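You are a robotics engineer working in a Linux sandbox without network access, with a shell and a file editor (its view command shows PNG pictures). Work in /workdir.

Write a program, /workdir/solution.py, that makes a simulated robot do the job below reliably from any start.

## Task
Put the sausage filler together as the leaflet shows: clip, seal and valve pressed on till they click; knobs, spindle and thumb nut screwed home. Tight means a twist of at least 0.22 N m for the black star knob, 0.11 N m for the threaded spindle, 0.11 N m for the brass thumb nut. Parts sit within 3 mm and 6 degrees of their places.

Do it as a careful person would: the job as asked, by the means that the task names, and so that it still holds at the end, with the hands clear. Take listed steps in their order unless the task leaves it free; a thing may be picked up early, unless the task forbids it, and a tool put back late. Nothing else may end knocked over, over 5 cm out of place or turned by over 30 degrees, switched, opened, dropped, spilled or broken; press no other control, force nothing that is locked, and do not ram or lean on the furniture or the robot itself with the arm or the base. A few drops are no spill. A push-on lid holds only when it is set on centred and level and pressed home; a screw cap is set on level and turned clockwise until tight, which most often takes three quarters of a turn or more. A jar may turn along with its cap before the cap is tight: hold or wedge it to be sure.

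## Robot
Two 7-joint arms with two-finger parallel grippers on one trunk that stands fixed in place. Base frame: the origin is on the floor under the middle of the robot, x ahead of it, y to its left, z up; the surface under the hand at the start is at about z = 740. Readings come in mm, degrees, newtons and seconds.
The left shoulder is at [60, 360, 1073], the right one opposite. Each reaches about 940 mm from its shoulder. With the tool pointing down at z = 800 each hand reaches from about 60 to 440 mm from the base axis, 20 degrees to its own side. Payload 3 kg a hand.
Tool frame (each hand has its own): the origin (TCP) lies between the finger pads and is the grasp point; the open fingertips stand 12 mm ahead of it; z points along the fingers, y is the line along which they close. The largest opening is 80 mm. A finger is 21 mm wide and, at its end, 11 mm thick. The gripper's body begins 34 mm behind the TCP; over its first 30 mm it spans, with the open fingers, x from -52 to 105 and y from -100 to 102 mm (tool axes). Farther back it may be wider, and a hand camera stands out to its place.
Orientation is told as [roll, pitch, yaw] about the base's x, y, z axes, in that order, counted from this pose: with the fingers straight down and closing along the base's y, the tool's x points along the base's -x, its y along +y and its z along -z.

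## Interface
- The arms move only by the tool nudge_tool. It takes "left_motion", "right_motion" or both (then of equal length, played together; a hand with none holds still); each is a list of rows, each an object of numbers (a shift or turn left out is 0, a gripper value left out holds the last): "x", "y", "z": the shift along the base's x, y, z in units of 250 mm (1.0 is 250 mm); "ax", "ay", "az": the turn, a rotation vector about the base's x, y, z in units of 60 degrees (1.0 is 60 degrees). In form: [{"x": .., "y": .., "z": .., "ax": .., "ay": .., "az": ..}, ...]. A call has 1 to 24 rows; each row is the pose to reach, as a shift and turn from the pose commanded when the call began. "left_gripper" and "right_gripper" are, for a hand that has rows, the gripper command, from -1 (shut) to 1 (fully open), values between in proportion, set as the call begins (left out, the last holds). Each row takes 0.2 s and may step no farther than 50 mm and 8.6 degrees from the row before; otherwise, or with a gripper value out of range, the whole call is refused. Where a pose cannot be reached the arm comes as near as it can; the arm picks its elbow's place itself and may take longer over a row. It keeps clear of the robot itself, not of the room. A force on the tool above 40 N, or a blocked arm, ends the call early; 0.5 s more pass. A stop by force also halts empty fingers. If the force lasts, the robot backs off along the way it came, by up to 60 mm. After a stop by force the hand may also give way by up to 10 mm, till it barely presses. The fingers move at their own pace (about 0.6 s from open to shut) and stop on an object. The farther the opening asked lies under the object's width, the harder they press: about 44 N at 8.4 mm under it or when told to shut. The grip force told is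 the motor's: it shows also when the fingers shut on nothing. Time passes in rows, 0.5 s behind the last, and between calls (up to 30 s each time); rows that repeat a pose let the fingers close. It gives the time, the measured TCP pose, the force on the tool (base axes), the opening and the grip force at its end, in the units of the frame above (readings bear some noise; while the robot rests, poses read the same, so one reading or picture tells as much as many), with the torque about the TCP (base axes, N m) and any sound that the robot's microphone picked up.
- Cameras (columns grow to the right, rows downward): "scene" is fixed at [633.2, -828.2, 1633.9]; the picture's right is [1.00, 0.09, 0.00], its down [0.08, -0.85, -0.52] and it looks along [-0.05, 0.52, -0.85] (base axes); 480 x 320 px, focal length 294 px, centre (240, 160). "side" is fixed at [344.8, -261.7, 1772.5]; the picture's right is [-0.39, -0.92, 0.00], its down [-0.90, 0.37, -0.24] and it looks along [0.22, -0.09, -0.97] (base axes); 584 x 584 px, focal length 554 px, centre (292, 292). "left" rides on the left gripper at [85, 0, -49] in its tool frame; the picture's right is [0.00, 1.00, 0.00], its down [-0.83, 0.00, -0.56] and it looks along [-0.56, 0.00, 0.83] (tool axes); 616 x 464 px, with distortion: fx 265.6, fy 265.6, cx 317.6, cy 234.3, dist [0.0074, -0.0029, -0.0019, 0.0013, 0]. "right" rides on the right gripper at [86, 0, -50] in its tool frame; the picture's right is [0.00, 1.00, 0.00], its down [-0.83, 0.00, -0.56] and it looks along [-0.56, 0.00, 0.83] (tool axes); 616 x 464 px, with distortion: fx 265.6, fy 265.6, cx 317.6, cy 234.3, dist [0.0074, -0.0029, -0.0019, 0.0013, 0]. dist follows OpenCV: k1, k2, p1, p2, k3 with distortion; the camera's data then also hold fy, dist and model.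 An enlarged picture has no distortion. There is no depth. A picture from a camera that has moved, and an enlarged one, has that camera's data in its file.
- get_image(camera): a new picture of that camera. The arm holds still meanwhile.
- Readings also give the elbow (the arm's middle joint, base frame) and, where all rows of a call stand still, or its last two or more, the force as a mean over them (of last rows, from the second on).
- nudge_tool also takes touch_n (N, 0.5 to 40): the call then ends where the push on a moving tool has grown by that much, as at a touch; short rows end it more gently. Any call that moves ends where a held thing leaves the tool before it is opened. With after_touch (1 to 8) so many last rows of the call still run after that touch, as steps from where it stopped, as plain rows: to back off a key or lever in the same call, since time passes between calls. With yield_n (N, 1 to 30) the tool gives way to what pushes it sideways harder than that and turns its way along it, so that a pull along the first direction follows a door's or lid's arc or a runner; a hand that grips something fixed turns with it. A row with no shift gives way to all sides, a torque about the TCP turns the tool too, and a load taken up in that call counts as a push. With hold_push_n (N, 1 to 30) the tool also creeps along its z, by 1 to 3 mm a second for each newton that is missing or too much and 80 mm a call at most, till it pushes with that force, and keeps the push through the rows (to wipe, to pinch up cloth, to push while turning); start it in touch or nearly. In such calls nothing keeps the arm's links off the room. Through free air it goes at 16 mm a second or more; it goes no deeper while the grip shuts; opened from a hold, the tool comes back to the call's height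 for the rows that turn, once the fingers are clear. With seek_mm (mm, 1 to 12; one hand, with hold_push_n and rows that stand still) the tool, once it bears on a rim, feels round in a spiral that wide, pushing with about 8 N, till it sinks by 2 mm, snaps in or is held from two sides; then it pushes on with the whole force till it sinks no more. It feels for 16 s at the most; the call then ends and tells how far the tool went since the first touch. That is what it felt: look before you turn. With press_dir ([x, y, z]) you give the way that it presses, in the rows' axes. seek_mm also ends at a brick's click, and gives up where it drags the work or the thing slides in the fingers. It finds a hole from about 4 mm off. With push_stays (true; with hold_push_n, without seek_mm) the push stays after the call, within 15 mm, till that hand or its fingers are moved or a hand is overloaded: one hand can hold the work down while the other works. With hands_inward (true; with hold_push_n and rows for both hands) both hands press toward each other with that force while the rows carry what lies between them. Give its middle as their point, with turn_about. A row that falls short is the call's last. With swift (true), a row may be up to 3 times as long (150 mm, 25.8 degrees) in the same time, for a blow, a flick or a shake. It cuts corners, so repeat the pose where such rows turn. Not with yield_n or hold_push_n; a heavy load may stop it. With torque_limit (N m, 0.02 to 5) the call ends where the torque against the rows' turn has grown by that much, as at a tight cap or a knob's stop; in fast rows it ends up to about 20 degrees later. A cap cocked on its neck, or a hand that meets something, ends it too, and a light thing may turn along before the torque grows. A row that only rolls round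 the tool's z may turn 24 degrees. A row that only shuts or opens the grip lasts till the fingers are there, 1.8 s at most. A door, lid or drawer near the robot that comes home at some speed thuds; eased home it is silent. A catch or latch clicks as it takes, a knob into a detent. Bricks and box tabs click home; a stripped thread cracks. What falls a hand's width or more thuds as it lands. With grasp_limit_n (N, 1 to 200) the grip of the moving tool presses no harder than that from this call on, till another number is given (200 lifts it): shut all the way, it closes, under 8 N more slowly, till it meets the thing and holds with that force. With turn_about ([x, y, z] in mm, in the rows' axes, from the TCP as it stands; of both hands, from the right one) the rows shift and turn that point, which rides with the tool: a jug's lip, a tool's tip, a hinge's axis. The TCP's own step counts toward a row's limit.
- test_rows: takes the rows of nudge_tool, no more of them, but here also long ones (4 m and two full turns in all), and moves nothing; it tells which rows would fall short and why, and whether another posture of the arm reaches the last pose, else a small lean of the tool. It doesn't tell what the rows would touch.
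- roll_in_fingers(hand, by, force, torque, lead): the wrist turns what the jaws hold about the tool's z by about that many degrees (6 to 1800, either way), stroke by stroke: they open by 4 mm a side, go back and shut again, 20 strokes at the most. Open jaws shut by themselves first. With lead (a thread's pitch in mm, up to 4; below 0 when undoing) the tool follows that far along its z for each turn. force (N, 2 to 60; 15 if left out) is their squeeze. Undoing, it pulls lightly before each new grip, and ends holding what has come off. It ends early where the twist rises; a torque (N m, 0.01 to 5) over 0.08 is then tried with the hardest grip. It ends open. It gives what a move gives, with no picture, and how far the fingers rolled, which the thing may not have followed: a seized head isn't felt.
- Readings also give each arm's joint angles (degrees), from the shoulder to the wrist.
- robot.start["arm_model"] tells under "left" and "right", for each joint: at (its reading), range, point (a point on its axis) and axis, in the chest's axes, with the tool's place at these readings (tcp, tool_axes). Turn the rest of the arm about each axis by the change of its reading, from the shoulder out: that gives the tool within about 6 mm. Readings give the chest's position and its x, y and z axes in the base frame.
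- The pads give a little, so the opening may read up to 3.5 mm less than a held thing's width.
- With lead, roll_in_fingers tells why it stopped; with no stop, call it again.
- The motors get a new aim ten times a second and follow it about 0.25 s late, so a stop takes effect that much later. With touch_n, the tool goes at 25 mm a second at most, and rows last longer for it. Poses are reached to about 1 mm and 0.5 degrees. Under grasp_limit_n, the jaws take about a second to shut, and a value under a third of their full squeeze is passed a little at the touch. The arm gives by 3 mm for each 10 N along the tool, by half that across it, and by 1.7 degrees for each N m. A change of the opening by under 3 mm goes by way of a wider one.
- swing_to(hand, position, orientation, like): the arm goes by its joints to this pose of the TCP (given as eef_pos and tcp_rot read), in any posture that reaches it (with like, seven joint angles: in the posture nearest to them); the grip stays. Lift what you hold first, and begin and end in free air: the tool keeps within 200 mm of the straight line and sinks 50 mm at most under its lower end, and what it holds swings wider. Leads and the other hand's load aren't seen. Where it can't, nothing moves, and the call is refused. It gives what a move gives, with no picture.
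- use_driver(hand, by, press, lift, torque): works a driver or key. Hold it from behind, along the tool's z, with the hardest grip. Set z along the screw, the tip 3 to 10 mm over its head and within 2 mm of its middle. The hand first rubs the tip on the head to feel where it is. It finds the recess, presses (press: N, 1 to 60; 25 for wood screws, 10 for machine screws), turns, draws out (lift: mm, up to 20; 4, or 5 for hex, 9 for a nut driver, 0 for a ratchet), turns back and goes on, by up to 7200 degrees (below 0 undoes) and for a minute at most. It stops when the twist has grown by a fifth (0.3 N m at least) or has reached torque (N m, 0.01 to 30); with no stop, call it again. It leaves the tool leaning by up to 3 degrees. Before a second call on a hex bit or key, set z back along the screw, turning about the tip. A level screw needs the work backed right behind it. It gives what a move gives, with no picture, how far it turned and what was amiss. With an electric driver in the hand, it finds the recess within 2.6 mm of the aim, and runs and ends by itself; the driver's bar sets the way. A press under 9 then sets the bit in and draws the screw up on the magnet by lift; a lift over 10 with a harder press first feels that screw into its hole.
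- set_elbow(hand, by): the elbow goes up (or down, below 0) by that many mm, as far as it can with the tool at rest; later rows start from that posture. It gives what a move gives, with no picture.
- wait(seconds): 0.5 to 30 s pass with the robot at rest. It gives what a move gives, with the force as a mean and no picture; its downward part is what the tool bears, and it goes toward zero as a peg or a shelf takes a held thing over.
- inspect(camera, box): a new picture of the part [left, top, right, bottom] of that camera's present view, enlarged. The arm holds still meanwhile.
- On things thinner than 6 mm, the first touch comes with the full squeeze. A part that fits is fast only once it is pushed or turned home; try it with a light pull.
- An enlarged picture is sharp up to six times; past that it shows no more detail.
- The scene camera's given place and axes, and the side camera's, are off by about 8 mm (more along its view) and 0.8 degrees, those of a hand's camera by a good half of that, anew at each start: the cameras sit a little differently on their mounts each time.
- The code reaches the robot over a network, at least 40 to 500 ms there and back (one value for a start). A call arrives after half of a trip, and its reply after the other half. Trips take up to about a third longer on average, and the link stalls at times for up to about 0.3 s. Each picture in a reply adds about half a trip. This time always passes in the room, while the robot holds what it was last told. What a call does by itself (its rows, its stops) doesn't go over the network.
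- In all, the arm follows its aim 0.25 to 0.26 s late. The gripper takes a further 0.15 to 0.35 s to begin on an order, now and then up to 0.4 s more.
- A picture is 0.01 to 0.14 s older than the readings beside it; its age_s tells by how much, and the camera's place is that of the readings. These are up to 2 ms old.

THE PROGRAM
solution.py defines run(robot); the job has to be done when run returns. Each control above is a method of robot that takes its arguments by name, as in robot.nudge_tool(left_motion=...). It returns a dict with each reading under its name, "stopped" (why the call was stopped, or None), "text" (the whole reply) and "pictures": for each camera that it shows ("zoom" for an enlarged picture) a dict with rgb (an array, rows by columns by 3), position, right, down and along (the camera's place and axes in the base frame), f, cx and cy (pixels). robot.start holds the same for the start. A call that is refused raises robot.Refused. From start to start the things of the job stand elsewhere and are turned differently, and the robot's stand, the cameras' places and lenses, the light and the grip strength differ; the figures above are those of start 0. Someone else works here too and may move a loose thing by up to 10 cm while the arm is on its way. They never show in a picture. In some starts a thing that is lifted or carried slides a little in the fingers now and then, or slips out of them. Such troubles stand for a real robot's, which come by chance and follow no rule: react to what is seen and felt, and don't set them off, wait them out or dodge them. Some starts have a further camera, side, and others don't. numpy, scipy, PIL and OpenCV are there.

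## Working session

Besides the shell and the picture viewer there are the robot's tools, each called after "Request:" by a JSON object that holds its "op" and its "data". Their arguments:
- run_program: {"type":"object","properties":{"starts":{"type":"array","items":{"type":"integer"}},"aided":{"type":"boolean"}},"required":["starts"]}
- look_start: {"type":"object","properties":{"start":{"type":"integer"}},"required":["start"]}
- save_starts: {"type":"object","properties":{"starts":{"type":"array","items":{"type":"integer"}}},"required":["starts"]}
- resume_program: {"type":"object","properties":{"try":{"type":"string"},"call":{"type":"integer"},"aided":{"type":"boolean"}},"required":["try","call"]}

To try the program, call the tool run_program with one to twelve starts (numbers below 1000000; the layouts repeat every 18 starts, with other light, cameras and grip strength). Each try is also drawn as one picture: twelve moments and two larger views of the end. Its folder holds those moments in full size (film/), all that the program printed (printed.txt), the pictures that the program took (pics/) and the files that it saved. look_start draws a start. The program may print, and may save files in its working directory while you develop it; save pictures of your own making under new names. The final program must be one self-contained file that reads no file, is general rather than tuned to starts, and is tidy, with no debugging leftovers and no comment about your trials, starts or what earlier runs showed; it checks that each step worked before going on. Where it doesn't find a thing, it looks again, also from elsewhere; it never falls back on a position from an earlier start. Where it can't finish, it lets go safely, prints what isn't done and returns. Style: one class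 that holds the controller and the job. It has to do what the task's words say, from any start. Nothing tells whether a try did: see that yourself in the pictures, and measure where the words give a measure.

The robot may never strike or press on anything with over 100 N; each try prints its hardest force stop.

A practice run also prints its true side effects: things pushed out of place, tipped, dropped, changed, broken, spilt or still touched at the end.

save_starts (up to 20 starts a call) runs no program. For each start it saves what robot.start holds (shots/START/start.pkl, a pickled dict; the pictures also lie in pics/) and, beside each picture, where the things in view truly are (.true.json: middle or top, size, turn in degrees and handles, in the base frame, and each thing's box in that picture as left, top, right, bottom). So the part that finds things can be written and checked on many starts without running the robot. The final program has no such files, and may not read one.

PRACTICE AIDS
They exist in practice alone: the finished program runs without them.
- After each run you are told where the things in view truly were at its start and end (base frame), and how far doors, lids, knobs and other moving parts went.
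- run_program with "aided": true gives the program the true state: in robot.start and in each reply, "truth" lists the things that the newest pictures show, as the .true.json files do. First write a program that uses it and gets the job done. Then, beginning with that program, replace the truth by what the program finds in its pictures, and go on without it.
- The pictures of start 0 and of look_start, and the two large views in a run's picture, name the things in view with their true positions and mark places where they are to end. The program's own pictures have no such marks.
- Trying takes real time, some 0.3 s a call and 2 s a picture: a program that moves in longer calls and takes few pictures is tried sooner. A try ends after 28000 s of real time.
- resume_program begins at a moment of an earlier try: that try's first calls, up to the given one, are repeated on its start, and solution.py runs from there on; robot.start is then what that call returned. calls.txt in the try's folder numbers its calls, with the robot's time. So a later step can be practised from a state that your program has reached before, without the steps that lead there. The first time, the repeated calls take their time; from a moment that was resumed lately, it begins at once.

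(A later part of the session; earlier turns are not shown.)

```bash
cd /workdir; ls; wc -l src/*.py; cat build.sh; cat src/g_job.py
```

```text
__pycache__
a.txt
b.txt
build.sh
corr.pkl
data.py
dev.py
devlib.py
dims.py
dry.py
dump.py
e1.py
e2.py
e3.py
e4.py
e5.py
ed.py
exp.py
h.png
handov.py
job.py
last.sh
lay.py
lay0.pkl
lay1.pkl
lay10.pkl
lay11.pkl
lay12.pkl
lay13.pkl
lay14.pkl
lay15.pkl
lay16.pkl
lay17.pkl
lay2.pkl
lay3.pkl
lay4.pkl
lay5.pkl
lay6.pkl
lay7.pkl
lay8.pkl
lay9.pkl
lg.sh
lying.pkl
m.png
m1.png
m2.png
m3.png
m4.png
map.py
mk.py
mk2.py
mont.py
ov
p1.py
p2.py
p3.py
p4.py
pics
rep.py
runs
sec.sh
shots
sol_flip.py
sol_full.py
sol_survey.py
sol_topple.py
solution.py
sq.sh
src
src_v1
src_v2
src_v3
src_v4
start0
t1.py
t10.py
t11.py
t12.py
t13.py
t14.py
t15.py
t16.py
t17.py
t2.py
t3.py
t4.py
t5.py
t6.py
t7.py
t8.py
t9.py
t_base.py
t_cal.py
t_cal2.py
t_grip.py
t_he.py
t_pad.py
t_rep.py
tl.sh
tune.py
vis.py
vw.py
   156 src/a_geometry.py
    67 src/b_shapes.py
   106 src/c_parts.py
   211 src/d_vision.py
   208 src/e_finding.py
   187 src/f_planning.py
   555 src/g_job.py
   201 src/h_plans.py
   449 src/i_handling.py
  2140 total
cd /workdir && cat src/[a-z]_*.py > job.py


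# ------------------------------------------------------------------------------------------------ job

READING_NOISE = 0.5 * np.eye(3)  # the covariance of a reading of the tool's place


class FillerJob:
    """The controller and the job.  A step that goes wrong raises RuntimeError and is tried anew."""

    def __init__(self, robot):
        self.robot, self.now = robot, dict(robot.start)
        chest = shift(*self.now["chest position"])
        chest[:3, :3] = np.transpose(self.now["chest axes"])
        self.arms = {}
        for hand, side in (("left", -1), ("right", 1)):
            picture = self.now["pictures"][hand]
            arm = self.arm = self.arms[hand] = Record(
                hand=hand, side=side, shoulder=apply(chest, self.now["arm_model"][hand]["point"][0]),
                f=picture["f"], centre=np.array([picture["cx"], picture["cy"]]),
                size=np.array(np.shape(picture["rgb"])[1::-1]), doubt=READING_NOISE, calibrated=False)
            arm.tool = self.reading
            arm.mount = inv(arm.tool) @ camera_pose(picture)
            arm.mount[:3, 3] = CAMERA
        self.table = 740.0                      # as the task tells, unless it is felt elsewhere
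        self.top = None                         # the map's cells that are on the table
        self.strangers = np.zeros((0, 3))       # points on things that are not the job's
        self.at = {}                            # where the job's things are, apart from the one in the hand
        self.holder = {}                        # what each part sits in or on, if not the table
        self.held = None                        # the part in the hand, and the tool's pose in its frame
        self.lost = set()                       # parts that must be looked for before the work goes on
        self.reserved = np.zeros((0, 3))        # points of the room that the filler is going to need
        self.watching = False                   # whether the left hand is out to look on from the side
        self.clicked = False
        self.done = []

    # ------------------------------------------------------------------------------------------ moving

    @property
    def reading(self):
        T = shift(*self.now[self.arm.hand + "_eef_pos"])
        T[:3, :3] = Rotation.from_euler("xyz", self.now[self.arm.hand + "_tcp_rot"], degrees=True).as_matrix()
        return T @ DOWN

    @property
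    def tool(self):
        return self.arm.tool

    @property
    def width(self):
        return self.now[self.arm.hand + "_width"]

    @property
    def force(self):
        return np.array(self.now[self.arm.hand + "_contact_force"])

    @contextmanager
    def acting(self, hand):
        """Lets that hand act for a while; the other holds still with whatever it has."""
        arm, held = self.arm, self.held
        self.arm, self.held = self.arms[hand], None
        try:
            yield
        finally:
            self.arm, self.held = arm, held

    def call(self, control, **arguments):
        try:
            reply = getattr(self.robot, control)(**arguments)
        except self.robot.Refused as refusal:
            raise RuntimeError(f"{control} was refused: {refusal}") from None
        self.now.update(reply)
        self.clicked |= "snap" in reply["text"] or "heard: click" in reply["text"]
        return reply

    def track(self, aim, doubt):
        """Weighs the noisy reading of the tool's pose against where it was sent, with that covariance added."""
        miss, turn, doubt = (self.reading - aim)[:3, 3], turn_of(self.reading @ inv(aim)), self.arm.doubt + doubt
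        if miss @ inv(doubt + READING_NOISE) @ miss > 21:
            doubt = doubt + 25 * np.eye(3)
        gain = doubt @ inv(doubt + READING_NOISE)
        tool = pose(turn=turn * (1 if norm(turn) > 0.75 else np.trace(gain) / 3)) @ aim
        tool[:3, 3] = aim[:3, 3] + gain @ miss
        self.arm.tool, self.arm.doubt = tool, doubt - gain @ doubt

    def rows(self, poses):
        back, rows, last = inv(self.tool), [], np.zeros(3)
        for T in poses:
            turn = turn_of(T @ back)
            last = turn * (1 - 360 / norm(turn)) if norm(turn - last) > 200 else turn
            numbers = np.r_[(T - self.tool)[:3, 3] / 250, last / 60]
            rows.append(dict(zip(("x", "y", "z", "ax", "ay", "az"), map(float, numbers))))
        return {self.arm.hand + "_motion": rows}

    def follow(self, poses, opening=None, **options):
        """Plays the poses in one call, and tells whether a touch or a twist ended it."""
        if opening is not None:
            options[self.arm.hand + "_gripper"] = float(np.clip(opening / 40 - 1, -1, 1))
        reading, force, way = self.reading, self.force, (poses[-1] - self.tool)[:3, 3]
        stopped = self.call("nudge_tool", **self.rows(poses), **options)["stopped"] or ""
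        surprise = (self.reading - reading)[:3, 3] - (0 if stopped else way)
        if norm(surprise) < 0.25 and angle_between(self.reading, reading) < 1:
            self.arm.tool = self.reading @ inv(reading) @ self.tool  # the noise is the same: nothing new is told
        else:
            slips = (0.14, norm(way) / 200, angle_between(poses[-1], self.tool) / 150,
                     0.3 * max(0, norm(self.force - force) - 2.5))
            self.track(poses[-1], np.sum(np.square(slips)) * np.eye(3) + bool(stopped) * np.outer(way, way))
        if self.held and ("left the tool" in stopped or self.width < 0.4 * self.held.width):
            name, self.at[self.held.name], self.held = self.held.name, self.load, None
            self.lost.add(name)
            raise RuntimeError(f"the {name} slipped out of the fingers")
        if "limit" in stopped or "blocked" in stopped:
            raise RuntimeError("the hand met something")
        return bool(stopped)

    def move(self, target, step=20, far=False, **options):
        for _ in range(6):
            path = crossing(self.arm, self.tool, target, step) if far else route(self.tool, target, step)
            stopped = self.follow(path[:24], **options)
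            if stopped or len(path) <= 24:
                break
        return stopped

    def settle(self, target):
        """Goes to a pose, and again until the readings agree with it."""
        for _ in range(4):
            if gap(self.tool, target) < 0.35 and angle_between(self.tool, target) < 0.25:
                break
            self.move(target, step=8)
        if gap(self.tool, target) > 4.5 or angle_between(self.tool, target) > 2:
            raise RuntimeError("the arm falls short")

    def set_jaws(self, opening, **options):
        self.follow([self.tool] * 2, opening, **options)
        for _ in range(4):
            if abs(self.width - opening) < 2 or (not opening and self.now[self.arm.hand + "_finger_force"] > 8):
                break
            self.follow([self.tool])

    def rise(self, height):
        self.move(raised(self.tool, height), step=12)

    def travel(self, target, opening=None, glance=False):
        """Goes up, across and down, high enough for the hand and its load to pass over everything."""
        start, boxes, points = self.tool, self.boxes(), self.points()
        height = max(start[2, 3], target[2, 3], self.table + (0 if self.held else 195))
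        for height in np.arange(height, height + 300, 15):
            ends = [within_reach(self.arm, raised(T, height - T[2, 3])) for T in (start, target)]
            if all(min(clearance(self.arm, T, boxes, points)) > 22 for T in crossing(self.arm, *ends, 25)):
                break
        if gap(start, ends[0]) > 4:
            self.move(ends[0])
        self.move(ends[1], step=28 if self.held else 36, far=True, opening=opening)
        if glance:
            self.glance()
        if gap(self.tool, target) > 4:
            self.move(target, step=14)

    def reaches(self, stops):
        """Asks the robot whether the arm can take these poses one after the other."""
        poses, last = [], self.tool
        for T in stops:
            poses += crossing(self.arm, last, T, 300)[12::13] + [T]
            last = T
        text = self.call("test_rows", **self.rows(poses))["text"]
        return "fall short" not in text

    def park(self):
        place = self.arm.shoulder + (190, -340 * self.arm.side, 60)
        self.travel(tool_pose(place, bearing(place - self.arm.shoulder) + 30 * self.arm.side), 80)

    def use(self, hand):
        """Goes on with that hand, once the other is out of its way."""
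        if self.arm.hand != hand:
            self.park()
            self.arm = self.arms[hand]

    # ------------------------------------------------------------------------------------ what is where

    @property
    def load(self):
        return self.tool @ inv(self.held.grip)

    def family(self, name):
        """A thing and all that it carries."""
        return [name] + [n for child, holder in self.holder.items() if holder == name for n in self.family(child)]

    def bodies(self, names):
        return [(PARTS[name].shape, self.at[name]) for name in names]

    def occluders(self, skip):
        """All bodies but the skipped ones, the one in the hand included."""
        held = [(PARTS[self.held.name].shape, self.load)] if self.held else []
        return self.bodies(name for name in self.at if name not in skip) + held

    def gripper(self, hand):
        return hand_bodies(self.arms[hand].tool, self.now[hand + "_width"])

    def cloud(self, name):
        return apply(self.at[name], PARTS[name].shape.cloud)

    def points(self, skip=()):
        return np.vstack([self.strangers] + [self.cloud(name) for name in self.at if name not in skip])

    def boxes(self):
        if not self.held:
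            return hand_boxes(80)
        return hand_boxes(self.width, apply(inv(self.held.grip), PARTS[self.held.name].shape.cloud))

    def loose(self):
        return [name for name in STEPS if name in self.at and name not in self.holder]

    def fallen(self, name):
        return bool(PARTS[name].waists) and tilt_of(self.at[name]) > 30

    def seat_of(self, name):
        return self.at[PARTS[name].parent] @ PARTS[name].seat

    def displace(self, name, motion):
        for member in self.family(name):
            self.at[member] = motion @ self.at[member]

    def whole(self, names):
        """The shape of several things as one, in the frame of the first."""
        if len(names) == 1:
            return PARTS[names[0]].shape
        return solid(*[(apply(inv(self.at[names[0]]) @ T, shape.vertices), shape.faces)
                       for shape, T in self.bodies(names)])

    # ----------------------------------------------------------------------------------------- looking

    def look(self, point=None, size=0):
        """A view of the hand's camera: all of it, or size mm round a point."""
        arm, camera, corner, extent = self.arm, self.tool @ self.arm.mount, np.zeros(2), self.arm.size
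        if point is not None:
            seen = apply(inv(camera), point)
            extent = arm.size * np.clip(size * arm.f / max(seen[2], 20) / arm.size[1], 0.17, 1)
            corner = np.clip(to_pixels(arm, seen) - extent / 2, 0, arm.size - extent)
        reply = self.call("inspect", camera=arm.hand, box=[int(v) for v in (*corner, *corner + extent)])
        return make_view(reply["pictures"]["zoom"], camera, self.gripper("left") + self.gripper("right"))

    def look_at(self, name, T):
        points = apply(T, PARTS[name].shape.cloud)
        return self.look((points.min(0) + points.max(0)) / 2, 1.05 * norm(np.ptp(points, axis=0)) + 25)

    def viewpoint(self, point, distance, elevation, winding, lean=0):
        """A free pose whose camera looks at the point from about that far and that steeply."""
        yaw = bearing(point - self.arm.shoulder) + 45 * self.arm.side + winding
        tool = tool_pose((0, 0, 0), yaw, lean)
        camera = point + apply(spin(yaw) @ pitch(elevation), (-distance, 0, 0))
        tool = shift(*camera - (tool @ self.arm.mount)[:3, 3]) @ tool
        boxes, points = self.boxes(), self.points()
        for _ in range(30):
            tool = within_reach(self.arm, tool)
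            if min(*clearance(self.arm, tool, boxes, points), *headroom(tool, self.table)) > 28:
                break
            tool = raised(tool, 12)
        return tool

    def overview(self, places, height=450, winding=-120):
        """Wide views from above the given places."""
        views = []
        for x, y in places:
            self.travel(self.viewpoint(np.array([x, y, self.table]), height, 90, winding, 24), 80)
            views.append(self.look())
        return views

    def identify(self, name, views, allowed):
        """The places where the views may show a thing that is on the table, likeliest first."""
        spec = PARTS[name]
        patches = [(colour, shape, spec.rest) for colour, shape in spec.colours]
        if self.holder.get("valve") == name == "block":
            patches.append(("blue", SHAPES["valve"], IN_BLOCK["valve"]))
        shape, found = self.whole(self.family(name)), []
        swing = 180 if tilt_of(spec.rest) > 10 else spec.repeat / 2
        seen = sightings(views, patches, self.table, allowed, 5 if "knob" in name else 3)
        for score, T in seen:
            if score > max(0.7, seen[0][0] - 0.22):
                near = [n for n in self.at if n not in self.family(name) and gap(self.at[n], T) < 250]
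                located = locate(views, shape, T @ spec.rest, 16, swing, self.bodies(near))
                if located.quality > 0.4:
                    found.append((score + located.quality, located.pose))
        return [T for _, T in sorted(found, key=lambda pair: -pair[0])]

    def find(self, name, views):
        """Looks for a thing in wide views, on ground that no other known thing takes."""
        taken = ground_of(self.bodies(n for n in self.at if n not in self.family(name)))
< truncated lines 402-418 >
...) else None

    def examine(self, name, place):
        """Looks from three sides at a part that may have fallen near a place, and tells whether it is there."""
        size, views = norm(np.ptp(PARTS[name].shape.cloud, axis=0)), []
        place = np.array([*place[:2], self.table + 20 * (plate_distance(self.at["base"], [(*place[:2], 0)])[0] == 0)])
        for winding in (-115, -25, 65):
            self.travel(self.viewpoint(place, 170 + size / 2, 55, winding), 80)
            views.append(self.look(place + size / 4 * UP, size + 60))
        found = locate_fallen(views, name, place, self.occluders([name]))
        if there := found.quality + min(found.score, 250) / 1000 > 0.6:
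            self.at[name] = found.pose
        return there

    def find_fallen(self, name, views):
        """Looks closer at whatever in the wide views is new or has the colour of a part that was lost."""
        spec, others = PARTS[name], [other for other in self.at if other != name]
        radius = norm(np.ptp(spec.shape.cloud, axis=0)) / 2.5
        new = strangers(views, self.bodies(others), self.table, self.top)
        new = new[norm(new[:, None, :2] - self.strangers[:, :2], axis=2).min(1, initial=99) > 20]
        free = self.top & (ground_of(self.bodies(set(others) - {"base"})) == 0)
        patches = [(colour, shape, spec.rest) for colour, shape in spec.colours]
        places = [T[:2, 3] for score, T in sightings(views, patches, self.table, free, 2) if score > 0.45]
        places = sorted(places + clusters(new, radius, 3), key=lambda place: norm(place - self.at[name][:2, 3]))
        return any(self.examine(name, place) for place in places)

    def search_table(self, name, near=None):
        """Looks for a thing round where it was, then all over the table from two sides."""
        tours = [([(x, y) for y in (-700, -480, -260, -40, 180)], 420, winding)
                 for x, winding in ((480, -100), (700, -60))]
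        if near is not None:
            tours.insert(0, ([near[:2] + offset for offset in ((-50, -90), (-50, 90), (40, 0))], 330, -100))
        for tour in tours:
            views = self.overview(*tour)
            found = self.find(name, views)
            if near is not None and PARTS[name].waists:
                found = found and self.examine(name, self.cloud(name).mean(0)) or self.find_fallen(name, views)
            if found:
                return
        raise RuntimeError(f"the {name} is not to be seen")

    def calibrate(self, name):
        """Finds how the camera sits on the hand, and where a thing is, from views all round that thing."""
        points, mount, views = self.cloud(name), self.arm.mount, []
        middle, size = (points.min(0) + points.max(0)) / 2, min(230, norm(np.ptp(points, axis=0)) + 100)
        for winding, lean, elevation in ((-125, 0, 62), (-45, 0, 62), (45, 25, 75), (130, 25, 85), (130, -10, 55)):
            self.travel(self.viewpoint(middle, 270, elevation, winding * self.arm.side, lean), 80)
            views.append(self.look(middle, size))
        for attempt in range(4):
            found = align_camera(views, self.whole(self.family(name)), self.at[name])
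            self.displace(name, found.pose @ inv(self.at[name]))
            mount, views = mount @ found.camera, [seen_from(view, view.pose @ found.camera) for view in views]
            if attempt and found.quality > 0.48:
                self.arm.mount, self.arm.calibrated = mount, True
                return
        self.lost.add(name)
        raise RuntimeError(f"the views of the {name} do not agree")

    def feel_table(self):
        """Checks the table's height with a light touch of the fingertips where it is bare."""
        place = self.free_spots(35, self.at["base"][:3, 3] - (200, 200, 0))[0]
        tool = tool_pose(place, bearing(place - self.arm.shoulder))
        self.travel(raised(tool, 60), 40)
        self.move(raised(tool, 24), step=5, touch_n=6)
        touched = self.move(raised(tool, 2), step=1, touch_n=3)
        height = self.tool[2, 3] - 12
        self.rise(40)
        if touched and 2.2 < abs(height - self.table) < 12:
            for name in self.at:
                self.at[name] = raised(self.at[name], height - self.table)
            self.table = height

    def survey(self):
        """Finds the table, the job's things and whatever else stands there."""
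        self.at, self.holder, self.lost = {}, {}, set()
        views, mount = self.overview([(590, y) for y in (-640, -440, -240, -40, 160)]), self.arm.mount
        self.top = table_top(views, self.table)
        if not self.find("base", views):
            self.search_table("base")
        self.strangers = strangers(views, self.bodies(["base"]), self.table, self.top)
        self.feel_table()
        self.calibrate("base")
        views = [seen_from(view, view.pose @ inv(mount) @ self.arm.mount) for view in views]
        self.top = table_top(views, self.table)
        self.at["block"] = np.eye(4)
        for name, seat in IN_BLOCK.items():
            self.at[name], self.holder[name] = seat, "block"
        for name in ("block", "barrel", "piston", "seal", "bridge", "nozzle", "crank", "clip", "nut",
                     "knob 1", "knob 2"):
            if not self.find(name, views):
                self.search_table(name)
        self.strangers = strangers(views, self.bodies(self.at), self.table, self.top)

    def glance(self):
        """Checks that the things in sight are still where they were, and looks closer at those in doubt."""
        def missing(name, view):
            family = self.family(name)
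            found = fit([view], self.bodies(family), self.at[name], (2, 2, 0, 0, 0, 1), (4, 3, 2),
                        self.occluders(family))
            return found.count > 20 and found.quality < 0.33

        view = self.look()
        for name in [n for n in self.at if n not in self.holder]:
            if (in_sight([view], self.cloud(name).mean(0)) and gap(self.at[name], view.pose) < 450
                    and missing(name, view) and missing(name, self.look_at(name, self.at[name]))):
                self.lost.add(name)
        if self.lost:
            raise RuntimeError("not in sight where it was: " + ", ".join(self.lost))

    def measure(self, name, reach=8, closely=False):
        """Takes the pose of a standing part from close by.  The turn of a marked part is taken only closely."""
        spec, T = PARTS[name], self.at[name]
        views = [self.look_at(name, T)] + ([self.look(apply(T, spec.mark), 55)] if closely else [])
        swing = 15 if closely else 12 if tilt_of(T) > 10 or spec.repeat and spec.mark is None else 0
        found = locate(views, spec.shape, T, reach, swing, self.occluders([name]))
        if found.quality < 0.42:
            self.lost.add("block" if self.holder.get(name) == "block" else name)
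            raise RuntimeError(f"the {name} is not where it was")
        seated = closely and name in self.holder
        self.displace(name, about(T[:3, 3], yaw_of(found.pose @ inv(T))) if seated else found.pose @ inv(T))

    def study(self, name):
        """Measures a part from the side on which the mark that tells its turn is best seen."""
        middle, mark = self.cloud(name).mean(0), apply(self.at[name], PARTS[name].mark)
        views = [self.viewpoint((middle + mark) / 2, 200, 62, winding) for winding in range(-130, 131, 26)]
        self.travel(min(views, key=lambda T: norm(((T @ self.arm.mount)[:3, 3] - mark) * (1, 1, 0.5))
                        + angle_between(T, self.tool) / 30), 80)
        self.measure(name, closely=True)

    # ---------------------------------------------------------------------------- measuring for a fit

    def post_observer(self, name, T):
        """Sets the left hand where its camera has the best side view of a part at T and of its seat."""
        shape, seat, others = PARTS[name].shape, self.seat_of(name), self.bodies(n for n in self.at if n != name)
        point, gripper = apply((T + seat) / 2, shape.cloud.mean(0)), self.gripper("right")
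        joints = [self.tool[:3, 3], *wrist_of(self.arm, self.tool), self.now["right_elbow"], self.arm.shoulder]
        right = np.vstack([np.linspace(a, b, 4) for a, b in zip(joints, joints[1:])])

        def merit(tool):
            arm, distance = self.arm, norm((tool @ self.arm.mount)[:3, 3] - point)
            view = Record(f=arm.f, centre=arm.centre, size=arm.size, pose=tool @ arm.mount, gripper=gripper)
            sight = sum(outline(view, [(shape, U)], others, 2 * arm.f / distance)[2].sum() for U in (T, seat))
            left = np.vstack([tool[:3, 3], np.linspace(wrist_of(arm, tool)[0], arm.shoulder + 150 * UP, 5)])
            apart = norm(left[:, None] - right, axis=2).min()
            return (np.log(sight + 1) - distance / 1000 - 0.6 * (tool[2, 3] - point[2]) / distance
                    - strain(arm, tool) / 20 - max(0, 290 - apart) / 100)

        with self.acting("left"):
            tools = [max((self.viewpoint(point, distance, elevation, winding, elevation - 50)
                          for distance in (320, 400) for elevation in (17, 27)), key=merit)
                     for winding in range(-45, 121, 15)]
            for tool in sorted(tools, key=merit, reverse=True):
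                if self.reaches([raised(tool, 60), tool]):
                    self.watching = True
                    self.travel(tool, 80)
                    return

    def dismiss_observer(self):
        if self.watching:
            with self.acting("left"):
                self.park()
            self.watching = False

    def observe(self, name, T):
        """Side views of a part at T by the left hand's camera, which is lined up with the filler; maybe none."""
        if not self.watching:
            self.post_observer(name, T)
        if not self.watching:
            return []
        filler = [other for other in self.family("base") if other != name]
        base, others = self.at["base"], self.occluders(filler)
        with self.acting("left"):
            views = [self.look_at(name, T), self.look(apply(base, (0, 0, 95)), 280)]
        camera, left = views[0].pose, self.arms["left"]
        poses = [shift(*depth * camera[:3, 2]) @ base for depth in (-14, -7, 0, 7, 14)]
        shifts = lattice(span(-13, 13, 1.3), span(-13, 13, 1.3), [0]) @ camera[:3, :3].T
        camera = base @ inv(search(views[1:], self.whole(filler), poses, shifts, 1.3, others)[0]) @ camera
        for reaches in ((4, 3, 2), (2, 1.2, 1)):
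            found = fit([seen_from(view, camera) for view in views], self.bodies(filler), base, (0,) * 6, reaches,
                        others, (3, 3, 6, 0.3, 0.3, 0.3))
            camera = camera @ found.camera
        if found.quality > 0.55 and not left.calibrated:
            left.mount = left.mount @ shift(*(inv(left.tool @ left.mount) @ camera)[:3, 3] / 2)
        return [seen_from(view, camera) for view in views if found.quality > 0.4]

    def check_filler(self, views, skip=None):
        """Takes the filler's pose anew from these views."""
        filler = [name for name in self.family("base") if name != skip]
        found = fit(views, self.bodies(filler), self.at["base"], (1.5, 1.5, 0, 0, 0, 0.6), (5, 3, 2, 1.2, 1),
                    self.occluders(filler))
        if found.quality < 0.33:
            self.lost.add("base")
            raise RuntimeError("the filler is not where it was")
        self.displace("base", found.motion)

    def check_posts(self):
        """Takes the filler's pose from the tips of its posts, with the bridge held where it hides neither."""
        start, base = self.tool, self.at["base"]
        self.settle(within_reach(self.arm, shift(*45 * base[:3, 1] + 75 * UP) @ start))
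        views = [self.look(apply(base, (side * POST, 0, 140)), 55) for side in SIDES]
        found = fit(views, self.bodies(["base"]), base, (1, 2, 0, 0, 0, 2), (4, 3, 2, 1.2, 1), self.occluders(["base"]))
        self.settle(start)
        if found.quality > 0.4:
            self.displace("base", found.motion)

    def check_load(self, views):
        """Measures how the part sits in the fingers.  One view alone tells only a large slide."""
        spec, tool, load = PARTS[self.held.name], self.tool, self.load
        turns, lead = (span(-18, 18, 6), 0.06) if self.held.name == "barrel" else ([0], 0.12)
        poses = [tool @ pitch(a) @ inv(tool) @ load @ spin(b) for a in span(-36, 36, 4.5) for b in turns]
        shifts = lattice(span(-12, 12, 1.5), [0], span(-6, 15, 1.5)) @ tool[:3, :3].T
        slack = (3, 0.8, 3, 0.7, 4, 2.5) if len(views) > 1 else (1.5, 0.5, 0.15, 0.5, 1.5, 1)
        found = refit(views, spec.shape, load, poses, shifts, tool, slack, self.bodies(self.at), lead)
        if found.quality > 0.4:
            self.held.grip = inv(found.pose) @ tool

    def gauge(self):
        """Measures the part in the hand against the filler, from the hand itself and from the side."""
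        name, parent = self.held.name, PARTS[self.held.name].parent
        own = [self.look_at(name, self.load), self.look(self.seat_of(name)[:3, 3], 220)]
        self.check_filler(own)
        if name == "bridge":
            self.check_posts()
        side = self.observe(name, self.load)
        if parent != "base":
            family = self.family(parent)
            found = fit(own + side, self.bodies(family), self.at[parent], (0.6, 0.6, 0, 0, 0, 3), (2, 1.2, 1),
                        self.occluders(family))
            self.displace(parent, found.motion)
        self.check_load(own[:1] + side[:1])

    def inspect_seat(self, name, least=0.4):
        """Measures a part that is in or above its seat, and gives how far along its way in it is from home."""
        spec = PARTS[name]
        own = [self.look_at(name, self.at[name]), self.look(self.cloud(name).mean(0), 240)]
        self.check_filler(own, name)
        views, others = own[:1] + self.observe(name, self.at[name])[:1], self.occluders([name])
        seat, expected, sag = self.seat_of(name), self.at[name] @ pitch(spec.sags[0]), max(spec.sags)
        swing = spec.repeat / 2 if spec.thread else 12 if spec.repeat == 360 else 0
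        start = seat @ spin(yaw_of(inv(seat) @ expected))
        poses = [start @ shift(z=z) @ spin(a) @ pitch(b)
                 for z, a, b in lattice(range(0, spec.entry + 6, 6), span(-swing, swing, 6), spec.sags)]
        slack = (0.7, 0.7, 2.5, 0.3 + sag / 3, 0.5 + sag / 2, 5 if spec.repeat else 0)
        shifts = np.outer(span(-3, 3, 1.5), seat[:3, 2])
        found = refit(views, spec.shape, expected, poses, shifts, expected, slack, others)
        if found.quality < least:
            self.lost.add(name)
            raise RuntimeError(f"the {name} is not to be seen in its place")
        seen = inv(seat) @ found.pose
        place = seen[:3, 3] * (not spec.thread, not spec.thread, seen[2, 3] > 1.5)
        self.at[name] = seat @ shift(*place) @ spin(yaw_of(seen))
        return seen[2, 3]
```

```bash
cd /workdir; cat src/h_plans.py
```

```text
    # ---------------------------------------------------------------------------------------- planning

    def pick_cost(self, name, T, grip, points):
        """How awkward it is to take a part that lies at T by this grip, or to leave it there."""
        tool = T @ grip.pose
        cost = burden(self.arm, (tool, hover(T, grip, 45)), hand_boxes(grip.opening), points, self.table, (3, 4))
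        if np.isinf(cost) or distances(grip.pose, HAND, PARTS[name].shape.cloud).min() < 3:
            return np.inf
        return cost + lean_of(tool) / 12 + grip.handicap

    def picks(self, name, points):
        """The grips by which a part can be taken where it lies, with their costs, the best first."""
        choice = turning_grips(name, self.at[name], self.table) if self.fallen(name) else PARTS[name].grips
        costs = [(self.pick_cost(name, self.at[name], grip, points), grip) for grip in choice]
        return sorted((pair for pair in costs if np.isfinite(pair[0])), key=lambda pair: pair[0])

    def best_turn(self, name, grip, release, points, known):
        """The turn at which a part is best seated with the tool at that pose on it, and how awkward that is."""
        spec, costs = PARTS[name], {}
        margins = np.array([spec.margin, 3]) - 1.8 * bool(self.held)
        seat = self.at[spec.parent] @ spec.seat
        turns = range(0, 360, 90 if name == "crank" else spec.repeat or 15)
        if name == "nozzle":
            turns = [bearing(inv(seat)[:3, :3] @ UP) - bearing(-grip[:3, 2])]
        for turn in turns:
            tools = [seat @ spin(turn) @ shift(z=depth) @ grip for depth in (spec.stop, spec.entry + 6)]
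            key = np.round(tools[0], 1).tobytes()
            if key not in known:
                known[key] = burden(self.arm, tools, hand_boxes(release), points, self.table, margins)
                known[key] += lean_of(tools[0]) / 6 - twist(self.arm, tools[0]) / 150 if spec.thread else 0
            costs[turn] = known[key] + (angle_between(tools[0], self.tool) / 200 if self.held else 0)
            if name == "crank":
                costs[turn] += abs(wrap(yaw_of(inv(self.at["base"]) @ seat) + turn)) // 45 * 6
            if name == "barrel":
                costs[turn] += grip[1, 3] / 20
        return min(costs.items(), key=lambda pair: pair[1])

    def seatings(self, name):
        """The grips by which a part can be seated, each with its cost and the part's best turn."""
        points, known, found = self.points([name]), {}, []
        for grip in PARTS[name].grips:
            if grip.seats and not (PARTS[name].upright and lean_of(grip.pose) > 4):
                turn, cost = self.best_turn(name, grip.pose, grip.release, points, known)
                found += [(cost, grip, turn)] * int(np.isfinite(cost))
        return found

    def free_spots(self, radius, near, skip=(), taker="right"):
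        """Places on the table with room for a thing of that radius, the handiest for this hand and the next first."""
        free = self.top.astype(np.uint8)
        free[cells_of(np.vstack([self.points(skip), self.reserved]))] = 0
        room = cv2.distanceTransform(cv2.morphologyEx(free, cv2.MORPH_OPEN, disc(8)), cv2.DIST_L2, 5) * CELL
        spots = lattice(XS[::10], YS[::10], [self.table])
        spare = room[cells_of(spots)] - radius
        away = np.array([norm((spots - arm.shoulder)[:, :2], axis=1) for arm in (self.arm, self.arms[taker])])
        costs = 70 / spare.clip(1) + norm(spots - near, axis=1) / 200 + ((abs(away - 540) / 200) ** 4).mean(0)
        usable = (spare > 18) & (away > 330).all(0) & (away < 770).all(0)
        return [spots[k] for k in np.argsort(costs) if usable[k]]

    def ways_up(self, name, picks):
        """Costs, grips and poses by which one hand can leave a fallen part upright, the best first."""
        ways = [(cost + tilt_of(T) / 3, grip, T) for cost, grip in picks[:60]
                for T in tipping(PARTS[name].shape, grip.pose, yaw_of(self.at[name] @ grip.pose @ DOWN))]
        return sorted(ways, key=lambda way: way[0])

    def handovers(self, name, takes):
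        """Ways to pass a fallen part on: a cost, the left's grip, one of those for the right, and where they meet."""
        left, right, points, found = self.arms["left"], self.arms["right"], self.points([name]), []
        place = (*(left.shoulder + right.shoulder)[:2] / 2 + (400, 0), self.table + 310)
        gives = turning_grips(name, self.at[name], self.table)
        for give in gives[::len(gives) // 50 | 1]:
            opposed = sorted(takes, key=lambda take: take.pose[:3, 2] @ give.pose[:3, 2] + lean_of(take.pose) / 40)
            rooms = [(room_between(give, take), take) for take in opposed[:24:len(takes) // 50 + 1]]
            for room, take in sorted(rooms, key=lambda pair: -min(pair[0], 6))[:4]:
                for T in meetings(give, take, place) if room > 0 else ():
                    cost = sum(burden(arm, [tool], hand_boxes(80), points, self.table, (15, 15))
                               + abs(twist(arm, tool)) / 60 + max(0, lean_of(tool) - 90) / 5
                               for arm, tool in ((left, T @ give.pose), (right, T @ take.pose)))
                    found += [(cost + 12 / (room + 2), give, take, T)] * int(np.isfinite(cost))
        return sorted(found, key=lambda way: way[0])

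    def plan_aside(self, name, wanted):
        """Grips and free places for a loose part, where it can be taken by one of the wanted grips.

        A fallen part is left upright if the hand can do that, or else where it can be stood up or passed on.
        """
        shape, points, taker = PARTS[name].shape, self.points([name]), "right"
        later, picks, options = np.vstack([points, self.reserved]), self.picks(name, points), []
        ways = [(cost, grip, rested(shape, self.at[name])) for cost, grip in picks[:8]]
        if self.fallen(name):
            leaning = [(0, grip) for grip in turning_grips(name, self.at[name], self.table)[::-1]]
            if upright := self.ways_up(name, picks):
                ways, wanted = upright[:16], []
            elif upright := self.ways_up(name, leaning):
                wanted = [way[1] for way in upright]
            else:
                taker, wanted = "left", [way[1] for way in self.handovers(name, wanted)[:36:3]]
        if not ways:
            return []
        radius = norm(apply(ways[0][2], shape.cloud)[:, :2], axis=1).max()
        spots = self.free_spots(radius, self.cloud(name).mean(0), [name], taker)
        for rank, spot in enumerate(spots[:90:3]):
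            for angle in range(-180, 180, 30):
                place = shift(*spot) @ spin(angle)
                with self.acting(taker):
                    again = [self.pick_cost(name, place @ ways[0][2], grip, later) for grip in wanted[:12]]
                again = min(again, default=0) + rank / 4 + abs(angle) / 180
                options += [(cost + again + self.pick_cost(name, place @ T, grip, points), grip, place @ T)
                            for cost, grip, T in ways if np.isfinite(again)]
            if rank >= 2 and any(np.isfinite(cost) for cost, _, _ in options):
                break
        return [(grip, T) for cost, grip, T in sorted(options, key=lambda entry: entry[0])[:8] if np.isfinite(cost)]

    def filler_cloud(self, base, before=None):
        """Points of the filler with its base at that pose, as it is going to be before that step."""
        at = {"base": base}
        for name in STEPS[:STEPS.index(before) if before else None]:
            at[name] = at[PARTS[name].parent] @ PARTS[name].seat
        return np.vstack([apply(T, PARTS[name].shape.cloud) for name, T in at.items()])

    def hemmed_in(self, base):
        """The parts that could not be taken when their turn comes, with the filler built at that pose."""
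        block = [self.cloud(name) for name in self.family("block")]
        fixed = np.vstack([self.strangers, block[0]])
        found = set()
        for name in self.loose() + self.family("block")[1:]:
            if gap(self.at[name], base) < 260:
                others = block[1:] if name not in self.holder else []
                points = np.vstack([fixed, self.filler_cloud(base, name), *others])
                if not any(np.isfinite(self.pick_cost(name, self.at[name], grip, points))
                           for grip in PARTS[name].grips) and self.picks(name, fixed):
                    found.add(name)
        return found

    def nozzle_room(self, base):
        """What is in the way of the nozzle and the clip with the base at that pose."""
        nozzle = base @ PARTS["barrel"].seat @ PARTS["nozzle"].seat
        tools = [base @ tool_pose((0, -FLANGE - reach, 45), 90) for reach in (35, 66)]
        tools.append(base @ tool_pose((0, -FLANGE, 70), 90, -25))
        if np.isinf(max(strain(self.arm, tool) for tool in tools)):
            return {"out of reach"}
        tube = apply(nozzle, lattice([0], [0], span(0, 115, 10)))
        clouds = {name: self.cloud(name) for name in self.at if name not in self.family("base") + ["barrel", "nozzle"]}
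        return {name for name, points in {**clouds, "strangers": self.strangers}.items() if len(points) and (
            min(min(clearance(self.arm, tool, hand_boxes(40), points)) for tool in tools) < 10
            or norm((points[:, None] - tube) * (1, 1, 0.8), axis=2).min() < 27)}

    def post_grip(self, path, side, points):
        """A grip on a post that can be kept while the base goes along the path."""
        options = []
        for grip in PARTS["base"].grips:
            tools = [B @ shift(side * POST) @ grip.pose for B in (path[0], path[len(path) // 2], path[-1])]
            if abs(twist(self.arm, tools[2]) - twist(self.arm, tools[0])) < 170:
                cost = sum(burden(self.arm, [T], hand_boxes(grip.opening), points, self.table, (4, 6)) for T in tools)
                options.append((cost + lean_of(grip.pose) / 3, grip))
        cost, grip = min(options, key=lambda pair: pair[0])
        return Record(**{**vars(grip), "pose": shift(side * POST) @ grip.pose}) if np.isfinite(cost) else None

    def plan_base(self, stations):
        """The cheapest way to walk the base to where the filler can be built, not by its former stations.

        Gives the pivots, the parts that are in the way, and the points of the room that must stay free.
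        """
        loose, filler = set(self.loose()), self.family("base")
        clouds = {name: self.cloud(name) for name in self.at if name not in filler}
        clouds["strangers"] = self.strangers
        fixed = self.points([*loose, *filler])
        plate = lattice(span(-110, 110, 20), span(-60, 72, 20), [0])
        ahead = lattice(span(-45, 45, 15), span(-195, -60, 15), [0])
        queue, visited, order = [(0, 0, "reached", self.at["base"], [], set())], set(), itertools.count(1)
        while queue and next(order) < 100000:
            cost, _, stage, base, pivots, blockers = heapq.heappop(queue)
            if stage == "checked":
                swept = [apply(B, plate) for _, path in pivots for B in path]
                return pivots, blockers, np.vstack([self.filler_cloud(base), apply(base, ahead), *swept])
            if stage == "roomy":
                if all(self.post_grip(path, side, fixed) is not None for side, path in pivots):
                    more = self.hemmed_in(base) - blockers
                    if more <= loose:
                        heapq.heappush(queue, (cost + len(more), next(order), "checked", base, pivots, blockers | more))
                continue
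            heading = bearing(base[:3, 3] - self.arm.shoulder) - yaw_of(base)
            work = max(strain(self.arm, base @ tool_pose(point, heading))
                       for point in ((POST, 0, 225), (-POST, 0, 225), (0, 0, 310)))
            if np.isfinite(work) and (more := self.nozzle_room(base) - blockers) <= loose:
                heapq.heappush(queue, (cost + len(more) + work / 3, next(order), "roomy",
                                       base, pivots, blockers | more))
            for side, angle in lattice(SIDES, (-90, -70, -50, -32, -16, 16, 32, 50, 70, 90)):
                path = pivoting(base, side, angle, 10)
                key = tuple(np.round([*path[-1][:2, 3] / 14, yaw_of(path[-1]) / 9]))
                posts = [apply(B, (side * POST, 0, 0)) for B in (path[0], path[-1])]
                if key in visited or len(pivots) > 4 or norm((posts - self.arm.shoulder)[:, :2], axis=1).max() > 860:
                    continue
                if any(gap(path[-1], B) < 12 and angle_between(path[-1], B) < 6 for B in stations):
                    continue
                hit = {name for name, points in clouds.items() if in_sweep(path, points)}
                if hit <= loose and self.top[cells_of(apply(path[-1], plate * 1.15))].all():
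                    visited.add(key)
                    heapq.heappush(queue, (cost + 1 + abs(angle) / 250 + len(hit - blockers), next(order), "reached",
                                           path[-1], pivots + [(side, path)], blockers | hit))
        raise RuntimeError("there is no place to build the filler")
```

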